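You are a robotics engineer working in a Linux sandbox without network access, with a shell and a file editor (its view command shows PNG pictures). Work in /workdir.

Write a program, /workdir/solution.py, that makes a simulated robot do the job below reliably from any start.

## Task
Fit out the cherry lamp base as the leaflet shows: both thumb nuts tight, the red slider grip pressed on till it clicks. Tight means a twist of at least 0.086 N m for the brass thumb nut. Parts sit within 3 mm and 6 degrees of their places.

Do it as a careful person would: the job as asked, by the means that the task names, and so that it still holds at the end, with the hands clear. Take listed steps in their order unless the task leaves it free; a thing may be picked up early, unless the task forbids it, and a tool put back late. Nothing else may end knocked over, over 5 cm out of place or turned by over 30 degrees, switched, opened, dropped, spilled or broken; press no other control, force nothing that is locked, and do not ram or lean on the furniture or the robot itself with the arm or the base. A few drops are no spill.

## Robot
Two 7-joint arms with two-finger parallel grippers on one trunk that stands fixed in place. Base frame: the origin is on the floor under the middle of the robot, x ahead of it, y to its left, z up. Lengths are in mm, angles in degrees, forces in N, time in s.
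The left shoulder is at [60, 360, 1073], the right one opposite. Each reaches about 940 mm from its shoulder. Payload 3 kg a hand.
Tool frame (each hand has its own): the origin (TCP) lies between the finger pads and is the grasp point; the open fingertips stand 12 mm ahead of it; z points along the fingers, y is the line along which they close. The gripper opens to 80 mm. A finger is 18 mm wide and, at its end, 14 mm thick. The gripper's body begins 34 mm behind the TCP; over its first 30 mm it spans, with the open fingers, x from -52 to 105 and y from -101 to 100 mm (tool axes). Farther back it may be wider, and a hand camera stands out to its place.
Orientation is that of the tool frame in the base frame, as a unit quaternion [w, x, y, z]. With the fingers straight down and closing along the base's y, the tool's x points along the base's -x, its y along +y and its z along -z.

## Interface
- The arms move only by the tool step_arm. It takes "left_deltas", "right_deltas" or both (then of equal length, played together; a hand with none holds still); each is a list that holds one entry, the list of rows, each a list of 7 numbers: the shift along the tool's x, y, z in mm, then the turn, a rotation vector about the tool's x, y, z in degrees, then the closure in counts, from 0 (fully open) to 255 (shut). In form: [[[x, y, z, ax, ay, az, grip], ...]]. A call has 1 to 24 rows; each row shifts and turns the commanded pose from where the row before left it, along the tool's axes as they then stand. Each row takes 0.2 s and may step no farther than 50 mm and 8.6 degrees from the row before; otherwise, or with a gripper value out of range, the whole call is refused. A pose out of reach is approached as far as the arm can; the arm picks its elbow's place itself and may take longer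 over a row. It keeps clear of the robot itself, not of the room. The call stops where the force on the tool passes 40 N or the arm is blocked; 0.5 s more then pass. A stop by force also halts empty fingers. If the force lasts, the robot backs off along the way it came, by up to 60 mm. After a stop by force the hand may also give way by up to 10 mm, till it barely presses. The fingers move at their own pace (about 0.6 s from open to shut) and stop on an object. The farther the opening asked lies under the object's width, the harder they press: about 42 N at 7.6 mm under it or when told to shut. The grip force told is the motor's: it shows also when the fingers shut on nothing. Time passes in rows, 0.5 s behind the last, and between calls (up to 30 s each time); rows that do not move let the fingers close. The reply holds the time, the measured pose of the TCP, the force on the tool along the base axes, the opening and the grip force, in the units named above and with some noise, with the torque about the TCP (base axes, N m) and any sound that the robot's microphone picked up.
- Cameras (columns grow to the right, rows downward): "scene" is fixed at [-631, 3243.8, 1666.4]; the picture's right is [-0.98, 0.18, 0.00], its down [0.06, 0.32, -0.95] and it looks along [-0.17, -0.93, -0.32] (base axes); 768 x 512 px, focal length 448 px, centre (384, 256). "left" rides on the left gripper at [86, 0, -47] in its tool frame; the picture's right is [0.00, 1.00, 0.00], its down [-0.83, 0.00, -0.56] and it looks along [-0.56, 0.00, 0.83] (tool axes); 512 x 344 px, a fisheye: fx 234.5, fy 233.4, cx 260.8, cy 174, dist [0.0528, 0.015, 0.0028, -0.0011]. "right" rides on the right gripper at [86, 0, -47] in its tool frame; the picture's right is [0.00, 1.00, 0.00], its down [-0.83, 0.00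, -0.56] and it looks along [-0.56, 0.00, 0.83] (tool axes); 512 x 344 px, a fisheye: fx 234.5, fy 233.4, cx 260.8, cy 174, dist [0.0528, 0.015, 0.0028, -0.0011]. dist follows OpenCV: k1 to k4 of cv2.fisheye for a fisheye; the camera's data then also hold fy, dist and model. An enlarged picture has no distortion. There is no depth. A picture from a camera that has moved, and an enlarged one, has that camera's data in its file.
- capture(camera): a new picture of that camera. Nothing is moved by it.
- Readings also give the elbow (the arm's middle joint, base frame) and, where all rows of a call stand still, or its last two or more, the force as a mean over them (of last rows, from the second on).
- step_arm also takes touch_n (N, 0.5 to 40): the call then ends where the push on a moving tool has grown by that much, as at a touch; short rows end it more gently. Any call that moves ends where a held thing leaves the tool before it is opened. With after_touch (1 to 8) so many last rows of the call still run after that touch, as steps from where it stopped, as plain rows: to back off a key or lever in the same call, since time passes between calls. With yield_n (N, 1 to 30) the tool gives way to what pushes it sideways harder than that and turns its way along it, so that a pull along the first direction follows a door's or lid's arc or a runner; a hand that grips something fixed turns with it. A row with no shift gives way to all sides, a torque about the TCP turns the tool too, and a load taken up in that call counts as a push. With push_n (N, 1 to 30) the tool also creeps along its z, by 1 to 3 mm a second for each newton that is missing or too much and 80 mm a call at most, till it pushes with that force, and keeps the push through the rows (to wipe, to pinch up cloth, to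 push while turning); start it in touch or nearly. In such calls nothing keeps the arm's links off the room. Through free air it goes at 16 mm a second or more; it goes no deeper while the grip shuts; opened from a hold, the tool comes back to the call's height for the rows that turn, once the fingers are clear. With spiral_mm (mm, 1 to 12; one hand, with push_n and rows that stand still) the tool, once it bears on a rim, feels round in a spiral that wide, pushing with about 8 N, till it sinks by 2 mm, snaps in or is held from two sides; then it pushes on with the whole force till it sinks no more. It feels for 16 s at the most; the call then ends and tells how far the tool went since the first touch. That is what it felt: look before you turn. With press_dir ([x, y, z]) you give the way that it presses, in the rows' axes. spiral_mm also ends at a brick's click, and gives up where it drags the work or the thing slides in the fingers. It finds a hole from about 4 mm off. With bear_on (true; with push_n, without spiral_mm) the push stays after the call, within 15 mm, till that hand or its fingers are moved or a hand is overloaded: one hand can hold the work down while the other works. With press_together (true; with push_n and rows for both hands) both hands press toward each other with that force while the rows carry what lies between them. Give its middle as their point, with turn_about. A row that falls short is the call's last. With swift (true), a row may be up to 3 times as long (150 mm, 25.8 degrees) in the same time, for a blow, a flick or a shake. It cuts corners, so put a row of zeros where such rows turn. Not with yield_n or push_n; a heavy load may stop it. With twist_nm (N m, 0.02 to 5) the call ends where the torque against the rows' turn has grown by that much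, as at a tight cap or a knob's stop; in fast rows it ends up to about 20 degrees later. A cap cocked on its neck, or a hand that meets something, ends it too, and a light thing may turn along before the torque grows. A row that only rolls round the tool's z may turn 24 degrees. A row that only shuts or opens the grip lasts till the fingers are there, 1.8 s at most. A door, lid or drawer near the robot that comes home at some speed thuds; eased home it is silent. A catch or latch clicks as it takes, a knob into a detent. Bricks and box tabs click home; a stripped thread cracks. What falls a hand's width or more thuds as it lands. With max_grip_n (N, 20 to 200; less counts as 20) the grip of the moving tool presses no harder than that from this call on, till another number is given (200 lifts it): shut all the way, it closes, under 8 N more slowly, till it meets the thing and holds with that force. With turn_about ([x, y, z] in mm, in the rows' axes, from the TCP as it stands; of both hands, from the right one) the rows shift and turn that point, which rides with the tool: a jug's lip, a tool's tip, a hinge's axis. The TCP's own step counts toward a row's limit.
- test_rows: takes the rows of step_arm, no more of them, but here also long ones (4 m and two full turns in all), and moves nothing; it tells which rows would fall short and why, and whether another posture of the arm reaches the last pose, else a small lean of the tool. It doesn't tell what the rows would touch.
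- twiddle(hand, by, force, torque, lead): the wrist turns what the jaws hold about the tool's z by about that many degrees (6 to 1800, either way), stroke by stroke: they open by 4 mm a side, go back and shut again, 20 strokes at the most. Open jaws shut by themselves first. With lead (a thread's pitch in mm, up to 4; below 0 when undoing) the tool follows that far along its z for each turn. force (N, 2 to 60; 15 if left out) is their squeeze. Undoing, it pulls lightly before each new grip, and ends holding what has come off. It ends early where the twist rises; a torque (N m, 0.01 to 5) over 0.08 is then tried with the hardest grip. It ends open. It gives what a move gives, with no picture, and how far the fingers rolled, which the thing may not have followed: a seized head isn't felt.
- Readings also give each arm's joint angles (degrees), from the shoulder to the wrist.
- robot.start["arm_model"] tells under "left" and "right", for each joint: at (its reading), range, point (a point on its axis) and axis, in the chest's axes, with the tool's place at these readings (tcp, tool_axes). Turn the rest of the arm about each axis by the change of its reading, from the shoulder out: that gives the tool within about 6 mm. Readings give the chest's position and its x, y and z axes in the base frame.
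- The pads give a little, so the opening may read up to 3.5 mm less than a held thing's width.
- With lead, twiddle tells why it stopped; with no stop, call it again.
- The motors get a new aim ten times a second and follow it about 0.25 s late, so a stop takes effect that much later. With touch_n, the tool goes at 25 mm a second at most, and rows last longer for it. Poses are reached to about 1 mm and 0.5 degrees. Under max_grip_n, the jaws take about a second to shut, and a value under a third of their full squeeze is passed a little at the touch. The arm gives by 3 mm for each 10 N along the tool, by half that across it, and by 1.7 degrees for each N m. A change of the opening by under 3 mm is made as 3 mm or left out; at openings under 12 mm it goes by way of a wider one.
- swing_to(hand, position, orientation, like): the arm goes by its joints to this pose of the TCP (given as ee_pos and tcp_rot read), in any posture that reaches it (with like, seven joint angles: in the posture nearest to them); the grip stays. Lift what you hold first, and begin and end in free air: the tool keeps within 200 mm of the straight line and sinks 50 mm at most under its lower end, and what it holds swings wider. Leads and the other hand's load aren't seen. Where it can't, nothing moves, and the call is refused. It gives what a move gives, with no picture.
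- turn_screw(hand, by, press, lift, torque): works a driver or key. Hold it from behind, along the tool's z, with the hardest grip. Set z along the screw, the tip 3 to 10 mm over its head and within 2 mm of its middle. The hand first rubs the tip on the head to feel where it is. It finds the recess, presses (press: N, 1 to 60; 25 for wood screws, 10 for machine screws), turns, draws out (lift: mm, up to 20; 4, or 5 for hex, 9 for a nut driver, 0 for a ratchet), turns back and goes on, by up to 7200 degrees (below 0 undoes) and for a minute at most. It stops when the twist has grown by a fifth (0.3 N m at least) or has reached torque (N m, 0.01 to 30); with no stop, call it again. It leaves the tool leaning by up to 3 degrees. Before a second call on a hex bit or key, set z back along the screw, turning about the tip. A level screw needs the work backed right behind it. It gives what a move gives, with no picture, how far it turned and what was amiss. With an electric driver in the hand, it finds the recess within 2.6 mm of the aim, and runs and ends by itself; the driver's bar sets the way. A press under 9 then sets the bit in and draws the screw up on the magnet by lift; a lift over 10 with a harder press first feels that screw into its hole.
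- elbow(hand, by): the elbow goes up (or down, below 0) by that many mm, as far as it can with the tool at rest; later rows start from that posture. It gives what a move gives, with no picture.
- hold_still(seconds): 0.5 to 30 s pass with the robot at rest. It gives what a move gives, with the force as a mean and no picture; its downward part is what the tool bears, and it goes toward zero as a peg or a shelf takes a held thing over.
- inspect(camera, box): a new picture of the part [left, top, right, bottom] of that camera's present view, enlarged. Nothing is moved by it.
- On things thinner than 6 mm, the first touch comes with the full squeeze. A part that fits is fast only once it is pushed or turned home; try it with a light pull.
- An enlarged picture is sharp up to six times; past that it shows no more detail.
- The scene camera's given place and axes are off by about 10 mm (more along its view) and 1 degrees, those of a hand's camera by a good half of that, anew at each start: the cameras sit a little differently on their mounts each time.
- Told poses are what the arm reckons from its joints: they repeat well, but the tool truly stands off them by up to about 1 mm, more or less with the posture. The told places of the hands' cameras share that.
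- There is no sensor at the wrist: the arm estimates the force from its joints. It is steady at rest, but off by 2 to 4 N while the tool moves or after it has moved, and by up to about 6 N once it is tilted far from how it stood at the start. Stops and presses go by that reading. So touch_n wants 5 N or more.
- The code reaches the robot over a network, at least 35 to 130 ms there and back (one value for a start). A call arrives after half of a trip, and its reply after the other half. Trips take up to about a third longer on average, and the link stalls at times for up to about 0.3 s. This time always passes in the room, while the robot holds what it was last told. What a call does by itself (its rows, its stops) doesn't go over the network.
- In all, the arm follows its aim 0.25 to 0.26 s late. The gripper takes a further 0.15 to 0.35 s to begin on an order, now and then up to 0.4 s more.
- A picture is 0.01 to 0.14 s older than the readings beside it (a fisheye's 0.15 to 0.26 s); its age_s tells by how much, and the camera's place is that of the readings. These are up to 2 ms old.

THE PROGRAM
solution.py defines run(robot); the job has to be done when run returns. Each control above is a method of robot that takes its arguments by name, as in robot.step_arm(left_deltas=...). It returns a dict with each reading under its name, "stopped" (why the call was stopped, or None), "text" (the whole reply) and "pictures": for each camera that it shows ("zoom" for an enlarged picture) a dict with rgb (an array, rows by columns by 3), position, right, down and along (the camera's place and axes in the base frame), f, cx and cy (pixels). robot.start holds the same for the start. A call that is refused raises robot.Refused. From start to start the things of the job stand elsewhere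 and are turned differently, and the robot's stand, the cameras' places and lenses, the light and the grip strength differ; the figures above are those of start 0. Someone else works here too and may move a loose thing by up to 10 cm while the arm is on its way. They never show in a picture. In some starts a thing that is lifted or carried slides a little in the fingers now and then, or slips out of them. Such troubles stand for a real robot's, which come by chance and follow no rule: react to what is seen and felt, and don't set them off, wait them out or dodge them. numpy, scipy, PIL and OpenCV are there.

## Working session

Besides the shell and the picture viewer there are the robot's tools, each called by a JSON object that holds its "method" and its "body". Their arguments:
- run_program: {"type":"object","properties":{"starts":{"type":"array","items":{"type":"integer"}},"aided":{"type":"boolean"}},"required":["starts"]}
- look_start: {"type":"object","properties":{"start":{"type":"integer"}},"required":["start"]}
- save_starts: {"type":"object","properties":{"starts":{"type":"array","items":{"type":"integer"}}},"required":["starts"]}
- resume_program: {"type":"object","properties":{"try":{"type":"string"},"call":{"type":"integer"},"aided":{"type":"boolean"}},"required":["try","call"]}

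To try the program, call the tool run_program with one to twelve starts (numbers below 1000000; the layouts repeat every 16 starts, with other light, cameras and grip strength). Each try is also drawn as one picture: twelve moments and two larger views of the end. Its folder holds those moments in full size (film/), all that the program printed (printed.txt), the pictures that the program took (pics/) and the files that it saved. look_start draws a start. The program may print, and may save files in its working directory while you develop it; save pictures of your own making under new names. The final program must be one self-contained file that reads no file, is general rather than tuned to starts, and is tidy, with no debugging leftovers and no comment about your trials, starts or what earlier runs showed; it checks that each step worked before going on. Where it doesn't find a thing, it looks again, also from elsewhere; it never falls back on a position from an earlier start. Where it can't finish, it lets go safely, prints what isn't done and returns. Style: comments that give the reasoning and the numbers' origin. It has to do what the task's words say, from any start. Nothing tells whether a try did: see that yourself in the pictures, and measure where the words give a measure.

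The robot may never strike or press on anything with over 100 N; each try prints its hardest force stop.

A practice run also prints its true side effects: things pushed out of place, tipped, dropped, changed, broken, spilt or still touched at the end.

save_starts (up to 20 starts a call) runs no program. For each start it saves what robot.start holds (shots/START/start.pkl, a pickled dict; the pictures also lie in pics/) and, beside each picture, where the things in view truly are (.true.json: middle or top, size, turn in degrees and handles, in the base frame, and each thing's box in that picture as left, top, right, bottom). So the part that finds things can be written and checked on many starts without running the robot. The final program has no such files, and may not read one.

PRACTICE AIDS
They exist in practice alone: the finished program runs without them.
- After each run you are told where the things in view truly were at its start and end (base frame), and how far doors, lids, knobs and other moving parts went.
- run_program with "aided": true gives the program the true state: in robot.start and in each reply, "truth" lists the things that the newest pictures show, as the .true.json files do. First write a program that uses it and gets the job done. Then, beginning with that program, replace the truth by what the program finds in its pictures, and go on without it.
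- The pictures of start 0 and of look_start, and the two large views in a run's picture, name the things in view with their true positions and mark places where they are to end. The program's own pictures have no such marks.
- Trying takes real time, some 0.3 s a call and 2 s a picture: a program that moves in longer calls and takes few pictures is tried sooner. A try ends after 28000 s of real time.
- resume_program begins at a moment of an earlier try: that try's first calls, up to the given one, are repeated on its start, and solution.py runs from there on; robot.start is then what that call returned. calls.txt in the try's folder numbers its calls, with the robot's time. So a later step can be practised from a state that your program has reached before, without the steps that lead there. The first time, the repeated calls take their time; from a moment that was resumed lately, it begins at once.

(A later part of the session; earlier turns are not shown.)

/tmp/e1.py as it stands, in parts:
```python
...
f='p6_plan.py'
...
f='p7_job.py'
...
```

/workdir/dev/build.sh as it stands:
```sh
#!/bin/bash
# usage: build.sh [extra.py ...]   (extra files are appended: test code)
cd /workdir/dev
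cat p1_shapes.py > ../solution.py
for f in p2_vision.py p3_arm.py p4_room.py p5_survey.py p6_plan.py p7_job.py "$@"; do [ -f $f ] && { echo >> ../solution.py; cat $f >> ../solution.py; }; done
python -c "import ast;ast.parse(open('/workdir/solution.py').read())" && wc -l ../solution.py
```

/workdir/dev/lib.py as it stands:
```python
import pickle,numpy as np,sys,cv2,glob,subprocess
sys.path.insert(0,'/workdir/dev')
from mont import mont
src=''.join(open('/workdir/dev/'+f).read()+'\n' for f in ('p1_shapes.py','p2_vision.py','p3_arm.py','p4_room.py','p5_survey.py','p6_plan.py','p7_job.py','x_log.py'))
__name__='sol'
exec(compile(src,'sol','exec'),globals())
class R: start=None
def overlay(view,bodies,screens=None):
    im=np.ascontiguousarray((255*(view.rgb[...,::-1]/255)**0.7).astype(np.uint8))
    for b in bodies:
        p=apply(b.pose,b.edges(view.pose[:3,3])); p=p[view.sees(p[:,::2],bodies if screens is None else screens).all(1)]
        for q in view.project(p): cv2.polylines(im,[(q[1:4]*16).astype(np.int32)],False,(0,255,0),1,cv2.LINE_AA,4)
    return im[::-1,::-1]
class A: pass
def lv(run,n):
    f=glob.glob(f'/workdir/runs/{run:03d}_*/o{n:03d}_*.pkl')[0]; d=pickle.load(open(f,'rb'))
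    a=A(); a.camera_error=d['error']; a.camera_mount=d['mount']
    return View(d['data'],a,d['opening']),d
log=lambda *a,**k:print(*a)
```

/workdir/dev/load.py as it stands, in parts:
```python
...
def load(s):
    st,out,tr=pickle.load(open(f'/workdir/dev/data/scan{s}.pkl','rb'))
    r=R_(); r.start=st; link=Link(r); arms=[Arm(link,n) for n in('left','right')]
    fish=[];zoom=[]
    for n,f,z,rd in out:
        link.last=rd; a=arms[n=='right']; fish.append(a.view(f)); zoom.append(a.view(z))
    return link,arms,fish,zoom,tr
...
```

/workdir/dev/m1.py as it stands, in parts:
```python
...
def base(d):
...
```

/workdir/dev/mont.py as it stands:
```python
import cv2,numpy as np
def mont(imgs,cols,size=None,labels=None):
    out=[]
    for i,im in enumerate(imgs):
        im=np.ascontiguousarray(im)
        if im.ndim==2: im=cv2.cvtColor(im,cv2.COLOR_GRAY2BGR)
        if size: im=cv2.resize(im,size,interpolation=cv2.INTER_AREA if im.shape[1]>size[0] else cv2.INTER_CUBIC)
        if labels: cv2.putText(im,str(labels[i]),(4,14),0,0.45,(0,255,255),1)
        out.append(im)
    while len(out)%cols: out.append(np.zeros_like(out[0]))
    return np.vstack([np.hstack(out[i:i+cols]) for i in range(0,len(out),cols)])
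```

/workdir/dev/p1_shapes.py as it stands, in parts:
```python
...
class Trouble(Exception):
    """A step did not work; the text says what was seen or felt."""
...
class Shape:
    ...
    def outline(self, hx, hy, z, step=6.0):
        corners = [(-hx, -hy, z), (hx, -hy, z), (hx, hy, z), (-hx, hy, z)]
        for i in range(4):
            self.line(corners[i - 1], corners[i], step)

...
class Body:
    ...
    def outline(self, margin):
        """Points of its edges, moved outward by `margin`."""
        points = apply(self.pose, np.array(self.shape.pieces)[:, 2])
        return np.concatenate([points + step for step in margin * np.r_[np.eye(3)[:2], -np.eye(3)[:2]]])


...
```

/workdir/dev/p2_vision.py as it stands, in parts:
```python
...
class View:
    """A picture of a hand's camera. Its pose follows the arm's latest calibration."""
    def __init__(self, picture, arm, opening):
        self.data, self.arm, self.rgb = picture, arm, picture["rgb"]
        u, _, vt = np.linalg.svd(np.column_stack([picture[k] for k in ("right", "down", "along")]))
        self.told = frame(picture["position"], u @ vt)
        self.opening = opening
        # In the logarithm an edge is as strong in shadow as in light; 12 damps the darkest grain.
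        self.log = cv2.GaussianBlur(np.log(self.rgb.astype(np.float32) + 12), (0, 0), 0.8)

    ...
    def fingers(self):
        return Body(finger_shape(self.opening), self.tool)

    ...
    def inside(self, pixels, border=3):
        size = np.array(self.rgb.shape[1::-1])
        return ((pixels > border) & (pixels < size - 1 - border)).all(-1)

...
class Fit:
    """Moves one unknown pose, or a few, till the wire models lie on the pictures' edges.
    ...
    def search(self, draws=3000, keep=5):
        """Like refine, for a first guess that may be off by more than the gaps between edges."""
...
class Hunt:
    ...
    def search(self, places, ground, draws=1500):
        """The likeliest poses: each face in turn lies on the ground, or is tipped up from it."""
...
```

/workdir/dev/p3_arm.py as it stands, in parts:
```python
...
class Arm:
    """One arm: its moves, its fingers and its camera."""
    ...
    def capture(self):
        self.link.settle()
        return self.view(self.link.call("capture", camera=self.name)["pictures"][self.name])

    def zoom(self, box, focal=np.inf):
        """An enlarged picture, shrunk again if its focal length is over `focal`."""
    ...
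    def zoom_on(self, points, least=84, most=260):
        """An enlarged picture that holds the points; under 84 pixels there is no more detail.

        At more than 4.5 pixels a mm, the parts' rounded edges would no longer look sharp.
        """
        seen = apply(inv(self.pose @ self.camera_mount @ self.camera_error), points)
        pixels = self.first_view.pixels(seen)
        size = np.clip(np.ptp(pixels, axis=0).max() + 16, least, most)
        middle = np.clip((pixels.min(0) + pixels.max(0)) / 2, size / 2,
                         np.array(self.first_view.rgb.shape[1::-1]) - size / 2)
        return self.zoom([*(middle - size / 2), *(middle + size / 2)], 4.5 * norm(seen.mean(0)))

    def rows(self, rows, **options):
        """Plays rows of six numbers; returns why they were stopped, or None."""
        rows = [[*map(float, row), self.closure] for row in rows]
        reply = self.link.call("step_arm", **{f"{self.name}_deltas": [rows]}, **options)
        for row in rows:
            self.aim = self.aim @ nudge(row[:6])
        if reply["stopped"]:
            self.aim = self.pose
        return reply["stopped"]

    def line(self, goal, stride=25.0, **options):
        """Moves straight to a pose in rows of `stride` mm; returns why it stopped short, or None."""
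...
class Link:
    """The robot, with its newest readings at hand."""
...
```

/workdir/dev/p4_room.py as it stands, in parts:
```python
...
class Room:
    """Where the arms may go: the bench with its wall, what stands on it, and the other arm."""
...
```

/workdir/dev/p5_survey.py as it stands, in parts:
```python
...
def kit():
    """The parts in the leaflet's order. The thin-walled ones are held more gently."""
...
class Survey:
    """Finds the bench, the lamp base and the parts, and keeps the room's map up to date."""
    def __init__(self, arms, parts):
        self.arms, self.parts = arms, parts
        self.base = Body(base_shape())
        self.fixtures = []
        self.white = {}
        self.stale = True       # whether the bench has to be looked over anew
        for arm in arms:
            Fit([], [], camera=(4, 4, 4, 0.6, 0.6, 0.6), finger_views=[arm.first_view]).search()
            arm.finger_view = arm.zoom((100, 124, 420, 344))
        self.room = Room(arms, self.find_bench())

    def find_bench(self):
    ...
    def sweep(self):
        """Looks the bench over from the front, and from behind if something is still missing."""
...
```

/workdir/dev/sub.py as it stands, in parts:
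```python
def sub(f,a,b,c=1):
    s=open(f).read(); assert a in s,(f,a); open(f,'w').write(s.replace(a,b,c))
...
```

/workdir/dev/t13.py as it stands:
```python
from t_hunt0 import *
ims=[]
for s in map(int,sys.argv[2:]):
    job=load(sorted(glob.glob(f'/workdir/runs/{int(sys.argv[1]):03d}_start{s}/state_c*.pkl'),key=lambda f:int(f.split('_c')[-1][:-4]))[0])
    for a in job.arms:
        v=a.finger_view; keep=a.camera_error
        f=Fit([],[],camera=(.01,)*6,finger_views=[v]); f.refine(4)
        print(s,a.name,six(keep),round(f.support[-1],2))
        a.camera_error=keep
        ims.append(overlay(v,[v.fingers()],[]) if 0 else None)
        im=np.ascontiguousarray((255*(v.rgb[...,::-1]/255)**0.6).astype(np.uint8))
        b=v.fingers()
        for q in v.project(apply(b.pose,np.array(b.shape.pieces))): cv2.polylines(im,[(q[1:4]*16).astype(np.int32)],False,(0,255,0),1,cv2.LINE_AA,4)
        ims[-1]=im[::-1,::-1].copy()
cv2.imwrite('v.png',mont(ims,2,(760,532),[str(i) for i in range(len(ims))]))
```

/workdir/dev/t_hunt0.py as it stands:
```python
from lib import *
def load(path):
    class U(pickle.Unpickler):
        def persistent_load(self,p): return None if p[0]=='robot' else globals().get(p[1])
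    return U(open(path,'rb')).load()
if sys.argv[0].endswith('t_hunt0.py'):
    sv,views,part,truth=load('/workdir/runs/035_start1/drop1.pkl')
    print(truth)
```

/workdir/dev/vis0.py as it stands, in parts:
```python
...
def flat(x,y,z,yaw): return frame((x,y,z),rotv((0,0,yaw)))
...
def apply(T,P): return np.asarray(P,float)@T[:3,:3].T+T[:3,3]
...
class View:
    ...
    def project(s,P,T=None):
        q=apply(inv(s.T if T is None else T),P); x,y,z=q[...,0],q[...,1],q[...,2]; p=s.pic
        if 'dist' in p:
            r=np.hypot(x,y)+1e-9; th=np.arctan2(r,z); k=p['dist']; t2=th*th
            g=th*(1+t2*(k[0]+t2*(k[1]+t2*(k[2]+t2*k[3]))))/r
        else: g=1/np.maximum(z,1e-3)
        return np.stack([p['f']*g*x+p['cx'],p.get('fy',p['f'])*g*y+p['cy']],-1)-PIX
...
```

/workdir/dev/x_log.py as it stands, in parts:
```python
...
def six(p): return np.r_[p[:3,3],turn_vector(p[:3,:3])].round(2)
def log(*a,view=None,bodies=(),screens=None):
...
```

{"method": "save_starts", "body": {"starts": [66,1000,1001,1002,1003,1004,1005,1006,1007,1008,1009,1010,1011,1012,1013,1014,1015,1016,1017,1018]}}

```text
shots/66: start.pkl, pics/000_scene.true.json, pics/000_right.true.json, pics/000_left.true.json
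shots/1000: start.pkl, pics/000_scene.true.json, pics/000_right.true.json, pics/000_left.true.json
shots/1001: start.pkl, pics/000_scene.true.json, pics/000_right.true.json, pics/000_left.true.json
shots/1002: start.pkl, pics/000_scene.true.json, pics/000_right.true.json, pics/000_left.true.json
shots/1003: start.pkl, pics/000_scene.true.json, pics/000_right.true.json, pics/000_left.true.json
shots/1004: start.pkl, pics/000_scene.true.json, pics/000_right.true.json, pics/000_left.true.json
shots/1005: start.pkl, pics/000_scene.true.json, pics/000_right.true.json, pics/000_left.true.json
shots/1006: start.pkl, pics/000_scene.true.json, pics/000_right.true.json, pics/000_left.true.json
shots/1007: start.pkl, pics/000_scene.true.json, pics/000_right.true.json, pics/000_left.true.json
shots/1008: start.pkl, pics/000_scene.true.json, pics/000_right.true.json, pics/000_left.true.json
shots/1009: start.pkl, pics/000_scene.true.json, pics/000_right.true.json, pics/000_left.true.json
shots/1010: start.pkl, pics/000_scene.true.json, pics/000_right.true.json, pics/000_left.true.json
shots/1011: start.pkl, pics/000_scene.true.json, pics/000_right.true.json, pics/000_left.true.json
shots/1012: start.pkl, pics/000_scene.true.json, pics/000_right.true.json, pics/000_left.true.json
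shots/1013: start.pkl, pics/000_scene.true.json, pics/000_right.true.json, pics/000_left.true.json
shots/1014: start.pkl, pics/000_scene.true.json, pics/000_right.true.json, pics/000_left.true.json
shots/1015: start.pkl, pics/000_scene.true.json, pics/000_right.true.json, pics/000_left.true.json
shots/1016: start.pkl, pics/000_scene.true.json, pics/000_right.true.json, pics/000_left.true.json
shots/1017: start.pkl, pics/000_scene.true.json, pics/000_right.true.json, pics/000_left.true.json
shots/1018: start.pkl, pics/000_scene.true.json, pics/000_right.true.json, pics/000_left.true.json
```

```bash
cd /workdir/dev && python t13.py 41 66 65
```

```text
66 left [ 7.02 -4.4   6.09 -0.35  0.08 -0.9 ] 0.38
66 right [ 0.43 -1.19  7.27  0.71 -0.4   0.21] 0.86
65 left [ 1.76  2.9  -3.94  0.01 -0.18  0.75] 0.9
65 right [ 2.35 -1.91 -9.25  0.63 -0.26 -0.05] 0.85
```

```bash
cd /workdir/dev && cat > t14.py <<'EOF'
from lib import *
import time
def arms_of(s):
    r=R(); r.start=pickle.load(open(f'/workdir/shots/{s}/start.pkl','rb'))
    l=Link(r); return [Arm(l,n) for n in ('left','right')]
def draw(v):
    im=np.ascontiguousarray((255*(v.rgb[...,::-1]/255)**0.6).astype(np.uint8))
    k=3; im=cv2.resize(im,None,fx=k,fy=k,interpolation=cv2.INTER_CUBIC)
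    b=v.fingers()
    for q in v.project(apply(b.pose,np.array(b.shape.pieces))): cv2.polylines(im,[(((q[1:4]+.5)*k-.5)*16).astype(np.int32)],False,(0,255,0),1,cv2.LINE_AA,4)
    return im[::-1,::-1].copy()
if sys.argv[0].endswith('t14.py'):
    ims=[]
    for s in map(int,sys.argv[1:]):
        for a in arms_of(s):
            out=[]
            for spread,draws,keep in (((4,4,4),3000,5),((5,5,8),12000,12)):
                a.camera_error=np.eye(4); t=time.time()
                sup=Fit([],[],camera=(*spread,.6,.6,.6),finger_views=[a.first_view]).search(draws,keep)
                out+=[six(a.camera_error)[:3],round(sup,2),f'{time.time()-t:.1f}s']
            print(s,a.name,*out)
            ims.append(draw(a.first_view))
    cv2.imwrite('v.png',mont(ims[:4],2,(768,516),[str(i) for i in range(len(ims[:4]))]))
EOF
python t14.py 66 $(seq 1000 1018)
```

```text
66 left [ 7.78 -4.27  5.89] 0.42 0.1s [-1.67  1.12 21.21] 0.81 0.1s
66 right [-0.34 -1.6   7.18] 0.9 0.0s [-0.35 -1.75  7.32] 0.9 0.1s
1000 left [-3.75  2.92 -3.85] 0.81 0.0s [-3.87  3.05 -3.95] 0.81 0.1s
1000 right [-0.89  0.77  7.73] 0.85 0.0s [-0.94  0.66  7.85] 0.85 0.1s
1001 left [-6.19  7.49 13.47] 0.86 0.0s [-6.43  7.42 13.62] 0.87 0.1s
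1001 right [ 1.16  2.08 -1.82] 0.84 0.0s [ 1.2   2.15 -1.87] 0.84 0.1s
1002 left [-4.95  1.84  1.35] 0.71 0.0s [-5.12  1.86  1.38] 0.71 0.1s
1002 right [-1.55 -1.86 -6.59] 0.91 0.0s [-1.59 -1.76 -6.72] 0.91 0.1s
1003 left [ 1.74  3.08 -3.18] 0.86 0.0s [ 1.8   3.2  -3.27] 0.86 0.1s
1003 right [ 0.15  1.18 -5.5 ] 0.83 0.0s [ 0.16  1.31 -5.63] 0.83 0.1s
1004 left [ 2.78  1.14 -6.68] 0.82 0.0s [ 2.86  1.3  -6.84] 0.82 0.1s
1004 right [-1.45 -1.49  0.03] 0.83 0.0s [-1.5  -1.52  0.05] 0.83 0.1s
1005 left [ 2.72 -7.64 10.88] 0.85 0.0s [ 2.83 -7.95 11.18] 0.84 0.1s
1005 right [-3.61 -1.19 -3.29] 0.88 0.0s [-3.71 -1.15 -3.33] 0.88 0.1s
1006 left [-5.61 -1.48 -3.72] 0.9 0.0s [-5.78 -1.43 -3.77] 0.9 0.1s
1006 right [-0.28 -6.76  2.08] 0.86 0.0s [-0.29 -6.93  2.19] 0.86 0.1s
1007 left [-1.69  0.18  0.91] 0.69 0.0s [-1.75  0.17  0.93] 0.69 0.1s
1007 right [-0.91  4.16  4.26] 0.92 0.0s [-0.95  4.16  4.29] 0.92 0.1s
1008 left [-0.32  0.93  5.31] 0.86 0.0s [-0.32  0.86  5.39] 0.86 0.1s
1008 right [ 1.1   2.94 -5.45] 0.88 0.0s [ 1.13  3.11 -5.58] 0.88 0.1s
1009 left [-1.75 -1.1  11.18] 0.81 0.0s [-1.83 -1.3  11.38] 0.82 0.1s
1009 right [1.2  1.85 2.26] 0.81 0.0s [1.23 1.84 2.29] 0.81 0.1s
1010 left [ 2.19 -3.78 -4.5 ] 0.81 0.0s [ 2.25 -3.77 -4.56] 0.82 0.1s
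1010 right [  3.03 -11.42   4.78] 0.9 0.0s [  3.14 -11.71   5.01] 0.89 0.1s
1011 left [-0.89 -4.02  5.44] 0.83 0.0s [-0.92 -4.19  5.58] 0.84 0.1s
1011 right [ 4.02 -2.55 -2.72] 0.9 0.0s [ 4.15 -2.54 -2.74] 0.9 0.1s
1012 left [ 2.07 -2.54  8.71] 0.86 0.0s [ 2.16 -2.73  8.89] 0.86 0.1s
1012 right [-3.1   2.24 -4.89] 0.89 0.0s [-3.19  2.38 -5.  ] 0.89 0.1s
1013 left [-3.81 -1.26 12.5 ] 0.87 0.0s [-3.95 -1.48 12.71] 0.88 0.1s
1013 right [-1.8  -1.86  4.98] 0.91 0.0s [-1.86 -1.98  5.09] 0.91 0.1s
1014 left [ 8.95  5.28 -9.18] 0.76 0.0s [ 9.18  5.6  -9.44] 0.77 0.1s
1014 right [-4.6  -5.2  -7.51] 0.88 0.0s [-4.72 -5.15 -7.63] 0.88 0.1s
1015 left [ 1.29 -2.18 -4.5 ] 0.83 0.0s [ 1.32 -2.14 -4.58] 0.83 0.1s
1015 right [ 2.24  3.44 -5.65] 0.87 0.0s [ 2.32  3.62 -5.79] 0.87 0.1s
1016 left [2.7  5.87 7.53] 0.89 0.0s [2.81 5.85 7.61] 0.9 0.1s
1016 right [ 1.08  2.93 -1.74] 0.78 0.0s [ 1.11  3.02 -1.8 ] 0.78 0.1s
1017 left [-0.53 -0.8   1.53] 0.87 0.0s [-0.55 -0.84  1.57] 0.87 0.1s
1017 right [2.97 1.36 6.24] 0.85 0.0s [3.07 1.28 6.33] 0.86 0.1s
1018 left [-4.9   3.71 -0.56] 0.79 0.0s [-5.06  3.8  -0.59] 0.79 0.1s
1018 right [-5.01 -1.55  0.32] 0.9 0.0s [-5.18 -1.59  0.36] 0.9 0.1s
```

View /workdir/dev/v.png

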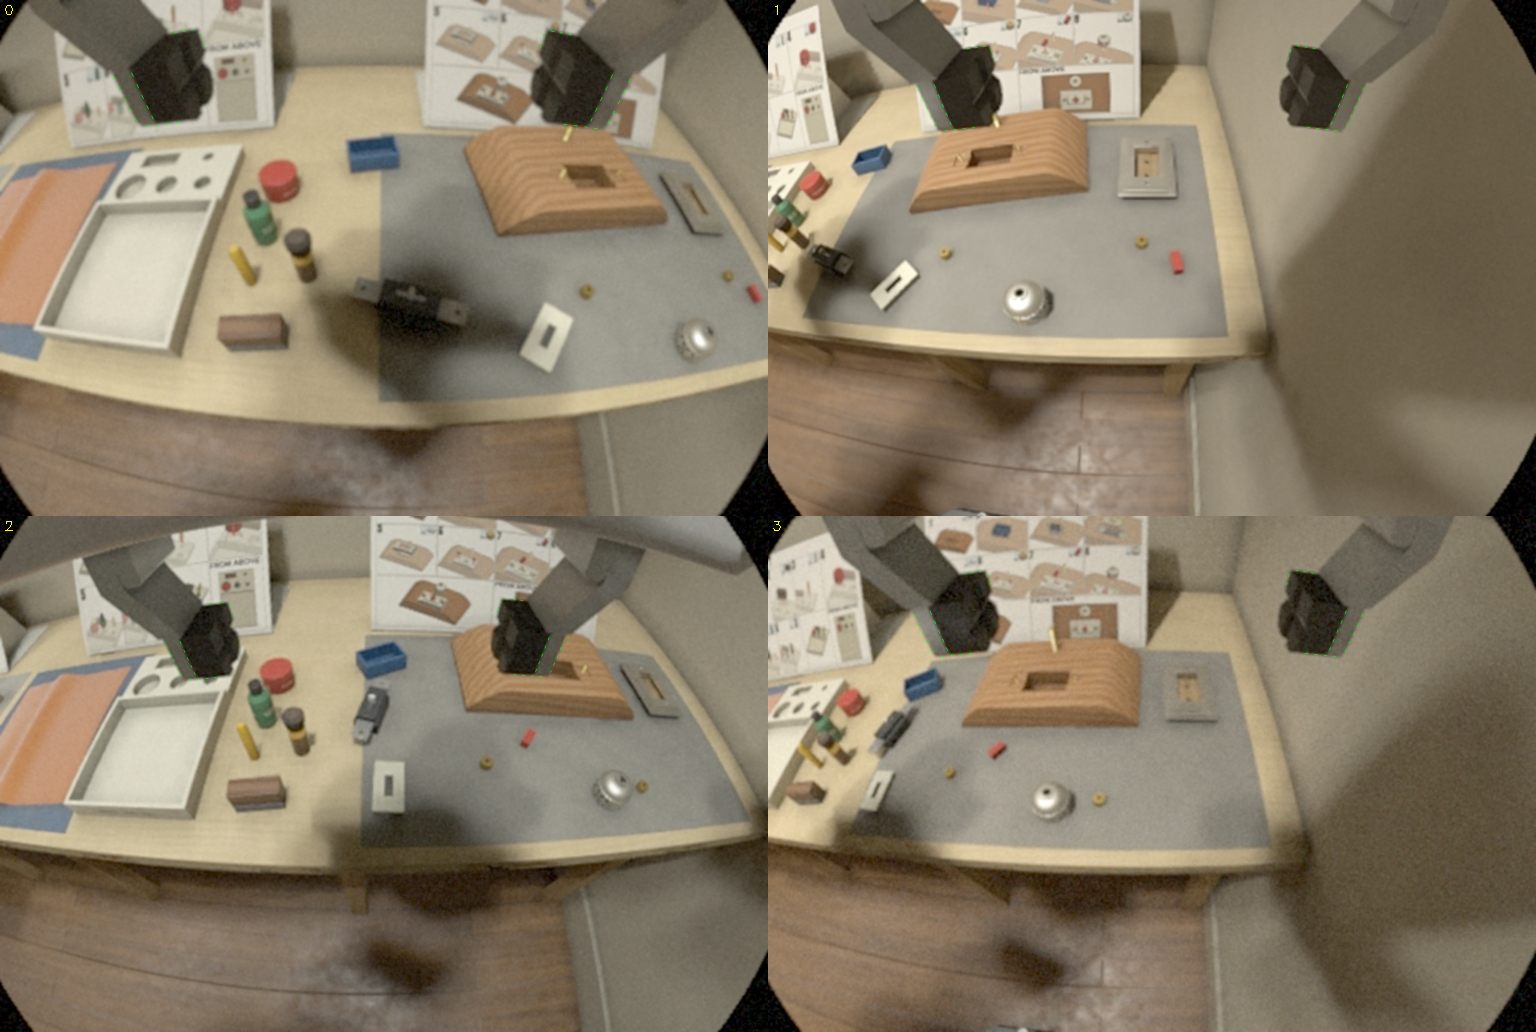

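```bash
cd /workdir/dev && python - <<'EOF'
from sub import *
sub('p5_survey.py','''        for arm in arms:
            Fit([], [], camera=(4, 4, 4, 0.6, 0.6, 0.6), finger_views=[arm.first_view]).search()
            arm.finger_view = arm.zoom((100, 124, 420, 344))
        self.room = Room(arms, self.find_bench())
''','''        for arm in arms:
            arm.find_fingers()
        self.room = Room(arms, self.find_bench())
''')
sub('p3_arm.py','''    def rows(self, rows, **options):''','''    def find_fingers(self):
        """The camera may sit 20 mm off its told place; the fingers, whose place is known, tell where."""
        view = self.first_view
        for roll in (20, -40, 20):
            self.camera_error = np.eye(4)
            support = Fit([], [], camera=(5, 5, 9, 0.6, 0.6, 0.6), finger_views=[view]).search(30000, 15)
            log('fingers', self.name, round(support, 2), six(self.camera_error))
            if support > 0.55:      # the true fit has 0.7 or more, a wrong one about 0.4
                pixels = view.project(view.fingers().outline(0))
                box = np.clip([pixels.min(0) - (20, 60), pixels.max(0) + (20, 60)], 0, view.size)
                self.finger_view = self.zoom(box.ravel())
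                return
            self.line(self.aim @ flat(0, 0, 0, roll))       # for another background
            view = self.capture()
        raise Trouble(f"the {self.name} camera does not show the fingers")

    def rows(self, rows, **options):''')
sub('p3_arm.py','''        middle = np.clip((pixels.min(0) + pixels.max(0)) / 2, size / 2,
                         np.array(self.first_view.rgb.shape[1::-1]) - size / 2)''','''        middle = np.clip((pixels.min(0) + pixels.max(0)) / 2, size / 2, self.first_view.size - size / 2)''')
sub('p2_vision.py','''        self.opening = opening
''','''        self.opening, self.size = opening, np.array(self.rgb.shape[1::-1])
''')
sub('p2_vision.py','''        size = np.array(self.rgb.shape[1::-1])
        return ((pixels > border) & (pixels < size - 1 - border)).all(-1)''','''        return ((pixels > border) & (pixels < self.size - 1 - border)).all(-1)''')
EOF
cat >> lib.py <<'EOF'
View.__getattr__=lambda s,k: np.array(s.__dict__['rgb'].shape[1::-1]) if k=='size' else object.__getattribute__(s,k)
EOF
./build.sh x_log.py x_hunt.py; cat t_plan.py; rm -f ../runs/041_start66/state_c{254,443,632,822,1011,1200,1390}.pkl
```

```text
2304 ../solution.py
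from load import *
import load as L_
ims=[]
def survey(s):
    link,arms,fish,zoom,tr=load(s); parts=kit()
    for a in arms: a.zoom=(lambda a: lambda box:a.first_view)(a)
    sv=Survey(arms,parts); sv.scan=lambda b:(fish,zoom); sv.circle_base=lambda:[]
    L_.log=lambda *a:None
    sv.sweep(); L_.log=print
    for p in parts:
        T=[t for t in tr if t['name'].split()[-1]==p.name.split()[-1]]
        if p.pose is None:
            T=[t for t in T if all(q.pose is None or norm(q.pose[:2,3]-t['centre'][:2])>8 for q in parts)]
            print('MISSING',p.name,[t['centre'] for t in T]); p.pose=flat(*T[0]['centre'][:2],BENCH_Z,T[0]['yaw'])
        elif min(norm(p.pose[:2,3]-t['centre'][:2]) for t in T)>4: print('WRONG',p.name,p.pose[:3,3],[t['centre'] for t in T])
    sv.room.update(sv.bodies())
    return sv,parts,arms,tr
if __name__=='__main__':
  for s in map(int,sys.argv[1:]):
    print('=====',s); t0=time.time(); sv,parts,arms,tr=survey(s)
    pl=Planner(sv); t1=time.time()
    for p in parts:
        try:
            for _ in range(3):
                w=pl.plan(p); p.pose=raised(w.goal,-p.drop*w.final)
                if w.final: break
                if tilt_of(p.pose)>1: p.pose=flat(*p.pose[:2,3],BENCH_Z,yaw_of(p.pose))
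        except Trouble as e: print('TROUBLE',e); p.pose=sv.base.pose@p.seat
        p.done=True
    print('times',round(t1-t0,1),round(time.time()-t1,1),flush=True)
```

```bash
cd /workdir/dev && (timeout 550 python t_plan.py 0 1 2 3 4 5 6 7 > o1.txt 2>&1 & timeout 550 python t_plan.py 8 9 10 11 12 13 14 15 > o2.txt 2>&1; wait); grep -hE "=====|plate|TROUBLE|Error|MISSING|WRONG" o1.txt o2.txt | cut -c1-170
```

```text
===== 0
    print('=====',s); t0=time.time(); sv,parts,arms,tr=survey(s)
NameError: name 'six' is not defined
===== 8
    print('=====',s); t0=time.time(); sv,parts,arms,tr=survey(s)
NameError: name 'six' is not defined
```

```bash
cd /workdir/dev && cat load.py; ls data | head
```

```text
import pickle,time,json,sys
from mont import *
exec(''.join(open(f'/workdir/dev/{f}.py').read() for f in ('p1_shapes','p2_vision','p3_arm','p4_room','p5_survey','p6_plan','p7_job')))
np.set_printoptions(suppress=True,linewidth=170,precision=2)
class R_: pass
NAMES={'cherry lamp base':'base','pocket liner':'liner','dimmer module':'module','dimmer insert':'insert','stepped switch plate':'plate','pierced dome':'dome','brass thumb nut':'nut','slider grip':'grip'}
def load(s):
    st,out,tr=pickle.load(open(f'/workdir/dev/data/scan{s}.pkl','rb'))
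    r=R_(); r.start=st; link=Link(r); arms=[Arm(link,n) for n in('left','right')]
    fish=[];zoom=[]
    for n,f,z,rd in out:
        link.last=rd; a=arms[n=='right']; fish.append(a.view(f)); zoom.append(a.view(z))
    return link,arms,fish,zoom,tr
def true_bench(s):
    return flat(727,294,BENCH_Z,45) if s==13 else flat(722+50*(s in(5,10)),-208-50*(s in(2,6)),BENCH_Z)
def draw(view,bodies,k=1,gamma=0.7,screens=None):
    im=cv2.resize((255*(view.rgb[...,::-1]/255)**gamma).astype(np.uint8),None,fx=k,fy=k,interpolation=cv2.INTER_CUBIC)
    for b in bodies:
        p=apply(b.pose,b.edges(view.pose[:3,3])); p=p[view.sees(p[:,::2],bodies if screens is None else screens).all(1)]
        for q in (view.project(p)+.5)*k-.5:
            cv2.polylines(im,[(q[1:4]*16).astype(np.int32)],False,(0,255,0),1,cv2.LINE_AA,4)
    return im[::-1,::-1]
log=print
hand.pkl
rows0.pkl
rows8.pkl
scan0.pkl
scan1.pkl
scan10.pkl
scan11.pkl
scan12.pkl
scan13.pkl
scan14.pkl
```

```bash
cd /workdir/dev && echo "def six(p): return np.r_[p[:3,3],turn_vector(p[:3,:3])].round(2)" >> load.py && (timeout 550 python t_plan.py 0 1 2 3 4 5 6 7 > o1.txt 2>&1 & timeout 550 python t_plan.py 8 9 10 11 12 13 14 15 > o2.txt 2>&1; wait); grep -hE "=====|plate|TROUBLE|Error|MISSING|WRONG" o1.txt o2.txt | cut -c1-170
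```

```text
===== 0
plan switch plate right merit 12.7 w 61.5 cost 0.0 at [ 0.  0. 15.] leans 0 0 yaws -2 85 clear [12.  5.] elbow [0. 0.] to seat
===== 1
plan switch plate right merit 12.7 w 61.5 cost 0.0 at [ 0.  0. 15.] leans 0 0 yaws 0 81 clear [12.  5.] elbow [0. 0.] to seat
===== 2
plan switch plate right merit 12.7 w 61.5 cost 0.0 at [ 0.  0. 15.] leans 0 0 yaws 0 -83 clear [12.  5.] elbow [0. 0.] to seat
===== 3
plan switch plate right merit 12.7 w 61.5 cost 0.0 at [ 0.  0. 15.] leans 0 0 yaws 0 86 clear [12.  5.] elbow [0. 0.] to seat
===== 4
TROUBLE no hand has the room and the reach to fit the pocket liner
TROUBLE no hand has the room and the reach to fit the dimmer module
TROUBLE no hand has the room and the reach to fit the dimmer insert
TROUBLE no hand has the room and the reach to fit the switch plate
TROUBLE no hand has the room and the reach to fit the thumb nut
TROUBLE no hand has the room and the reach to fit the pierced dome
===== 5
plan switch plate right merit 12.7 w 61.5 cost 0.0 at [ 0.  0. 15.] leans 0 0 yaws 0 88 clear [12.  5.] elbow [0. 0.] to seat
===== 6
WRONG slider grip [ 943.61 -364.28  740.41] [[703.0, -25.0, 746.0]]
plan switch plate right merit 12.7 w 61.5 cost 0.0 at [ 0.  0. 15.] leans 0 0 yaws 0 85 clear [12.  5.] elbow [0. 0.] to seat
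AttributeError: 'NoneType' object has no attribute 'goal'
===== 8
plan switch plate right merit 12.7 w 61.5 cost 0.0 at [ 0.  0. 15.] leans 0 0 yaws 0 89 clear [12.  5.] elbow [0. 0.] to seat
===== 9
MISSING thumb nut [[880.0, -236.0, 745.0]]
plan switch plate right merit 12.7 w 61.5 cost 0.0 at [ 0.  0. 15.] leans 0 0 yaws -1 -89 clear [12.  5.] elbow [0. 0.] to seat
===== 10
MISSING pierced dome [[579.0, -228.0, 758.0]]
plan switch plate right merit 12.7 w 61.5 cost 0.0 at [ 0.  0. 15.] leans 0 0 yaws 0 86 clear [12.  5.] elbow [0. 0.] to seat
===== 11
plan switch plate right merit 12.7 w 61.5 cost 0.0 at [ 0.  0. 15.] leans 0 0 yaws 0 -90 clear [12.  5.] elbow [0. 0.] to seat
===== 12
plan switch plate right merit 12.7 w 61.5 cost 0.0 at [ 0.  0. 15.] leans 0 0 yaws -4 -84 clear [12.  5.] elbow [0. 0.] to seat
===== 13
AttributeError: 'NoneType' object has no attribute 'goal'
```

```bash
cd /workdir/dev && sed -n '/===== 4/,/===== 5/p' o1.txt | cut -c1-200; sed -n '/===== 13/,$p' o2.txt | cut -c1-200; cat > t15.py <<'EOF'
from t_plan import *
import t_plan
for s in map(int,sys.argv[1:]):
    link,arms,fish,zoom,tr=load(s); parts=kit()
    for a in arms: a.zoom=(lambda a: lambda box:a.first_view)(a)
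    sv=Survey(arms,parts); sv.scan=lambda b:(fish,zoom); sv.circle_base=lambda:[]
    sv.sweep()
    print(six(sv.base.pose),[(t['name'],t['centre']) for t in tr if 'base' in t['name']],six(sv.room.bench.pose))
    h=sv.room.heights
    cv2.imwrite('v.png',cv2.resize(cv2.applyColorMap((h.clip(0,200)*1.27).astype(np.uint8),cv2.COLORMAP_JET),None,fx=2,fy=2)[::-1,::-1])
EOF
python t15.py 4
```

```text
===== 4
fingers left 0.9 [-0.5  -2.44 -0.72  0.04  0.12  0.22]
fingers right 0.9 [ 5.11 -5.34 -2.93  0.16  0.17  0.07]
TROUBLE no hand has the room and the reach to fit the pocket liner
TROUBLE no hand has the room and the reach to fit the dimmer module
TROUBLE no hand has the room and the reach to fit the dimmer insert
TROUBLE no hand has the room and the reach to fit the switch plate
plan thumb nut right merit 13.1 w 15.8 cost 0.0 at [ 0.  0. 13.] leans 0 0 yaws 0 32 clear [12.  5.] elbow [0. 0.] to seat
TROUBLE no hand has the room and the reach to fit the thumb nut
plan slider grip right merit 13.1 w 11.9 cost 0.0 at [ 0.  0. 14.] leans 0 0 yaws -15 -13 clear [12.  5.] elbow [0. 0.] to seat
TROUBLE no hand has the room and the reach to fit the pierced dome
times 13.9 1.1
===== 5
===== 13
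fingers left 0.87 [-2.41  5.56 14.81 -0.07 -0.06  0.07]
fingers right 0.87 [ 3.54 -4.95  0.87  0.16  0.01 -0.19]
plan pocket liner left merit 10.9 w 42.6 cost 0.0 at [ 0.  0. 30.] leans 0 0 yaws -19 -43 clear [12.  3.] elbow [0. 0.] to seat
plan dimmer module left merit 10.9 w 24.1 cost 0.0 at [ 0.  0. 36.] leans 0 0 yaws 95 -43 clear [12.  3.] elbow [0. 0.] to seat
plan dimmer insert left merit 10.9 w 34.4 cost 0.0 at [ 0.  0. 14.] leans 0 0 yaws 61 -43 clear [12.  3.] elbow [0. 0.] to seat
Traceback (most recent call last):
  File "/workdir/dev/t_plan.py", line 25, in <module>
    w=pl.plan(p); p.pose=raised(w.goal,-p.drop*w.final)
                                ^^^^^^
AttributeError: 'NoneType' object has no attribute 'goal'
fingers left 0.9 [-0.5  -2.44 -0.72  0.04  0.12  0.22]
fingers right 0.9 [ 5.11 -5.34 -2.93  0.16  0.17  0.07]
findbase 0.51 None
found switch plate 0.90@[ 791.4 -413.5  752.2] 0.74@[ 798.4 -415.5  740.6]
found dimmer module 1.04@[718.5   7.7 740.2] 0.62@[585.5 199.8 740.4]
found pocket liner 1.15@[823.4 136.5 740.1] 0.63@[841.1 131.3 740.4]
found dimmer insert 1.42@[605.8 -74.2 740.3] 0.80@[601.  -84.1 740.3]
found pierced dome 0.95@[ 668.6 -418.6  740.4]
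found slider grip 1.17@[609.4  11.  740.6] 0.81@[ 923.8 -293.2  740.4]
found thumb nut 0.99@[ 574.5 -204.7  740.5] 0.77@[ 875.5 -423.7  740.3]
found thumb nut 0.77@[ 875.5 -423.7  740.3]
[ 744.83 -181.24  786.08    0.01    0.01 -103.23] [('cherry lamp base', [771.0, -186.0, 785.0])] [ 720.89 -208.23  740.36   -0.     -0.      0.  ]
```

View /workdir/dev/v.png

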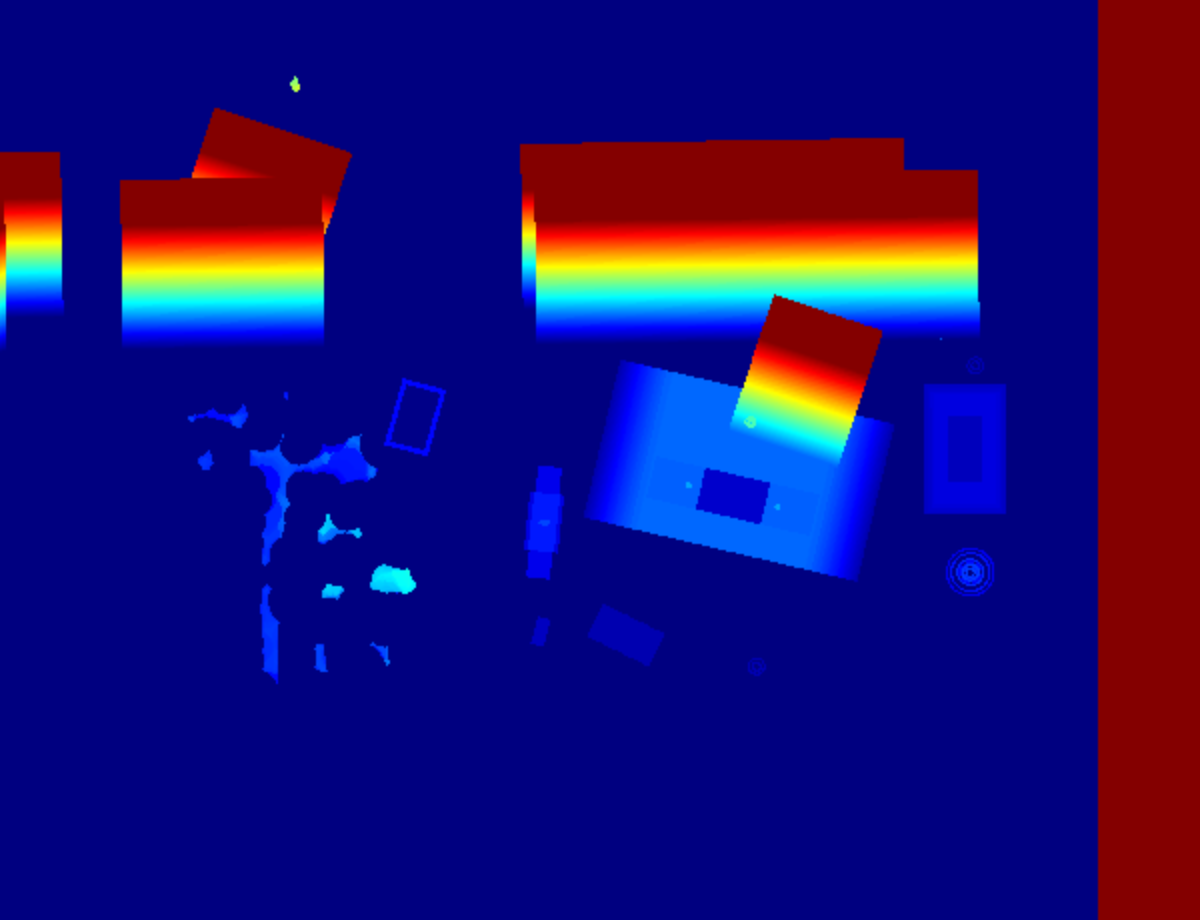

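```bash
cd /workdir/dev && cat > t16.py <<'EOF'
from t_hunt0 import *
ims=[];names=[]
for d in sorted(glob.glob('/workdir/runs/039_*')+glob.glob('/workdir/runs/040_*')+glob.glob('/workdir/runs/041_*')):
    fs=sorted(glob.glob(d+'/state_c*.pkl'),key=lambda f:int(f.split('_c')[-1][:-4]))
    if not fs: continue
    try: job=load(fs[0])
    except Exception as e: print(d,e); continue
    h=job.room.heights
    ims.append(cv2.applyColorMap((h.clip(0,200)*1.27).astype(np.uint8),cv2.COLORMAP_JET)[::-1,::-1].copy()); names.append(d.split('/')[-1])
cv2.imwrite('v.png',mont(ims,6,(300,230),names))
EOF
python t16.py
```

```text
(no output)
```

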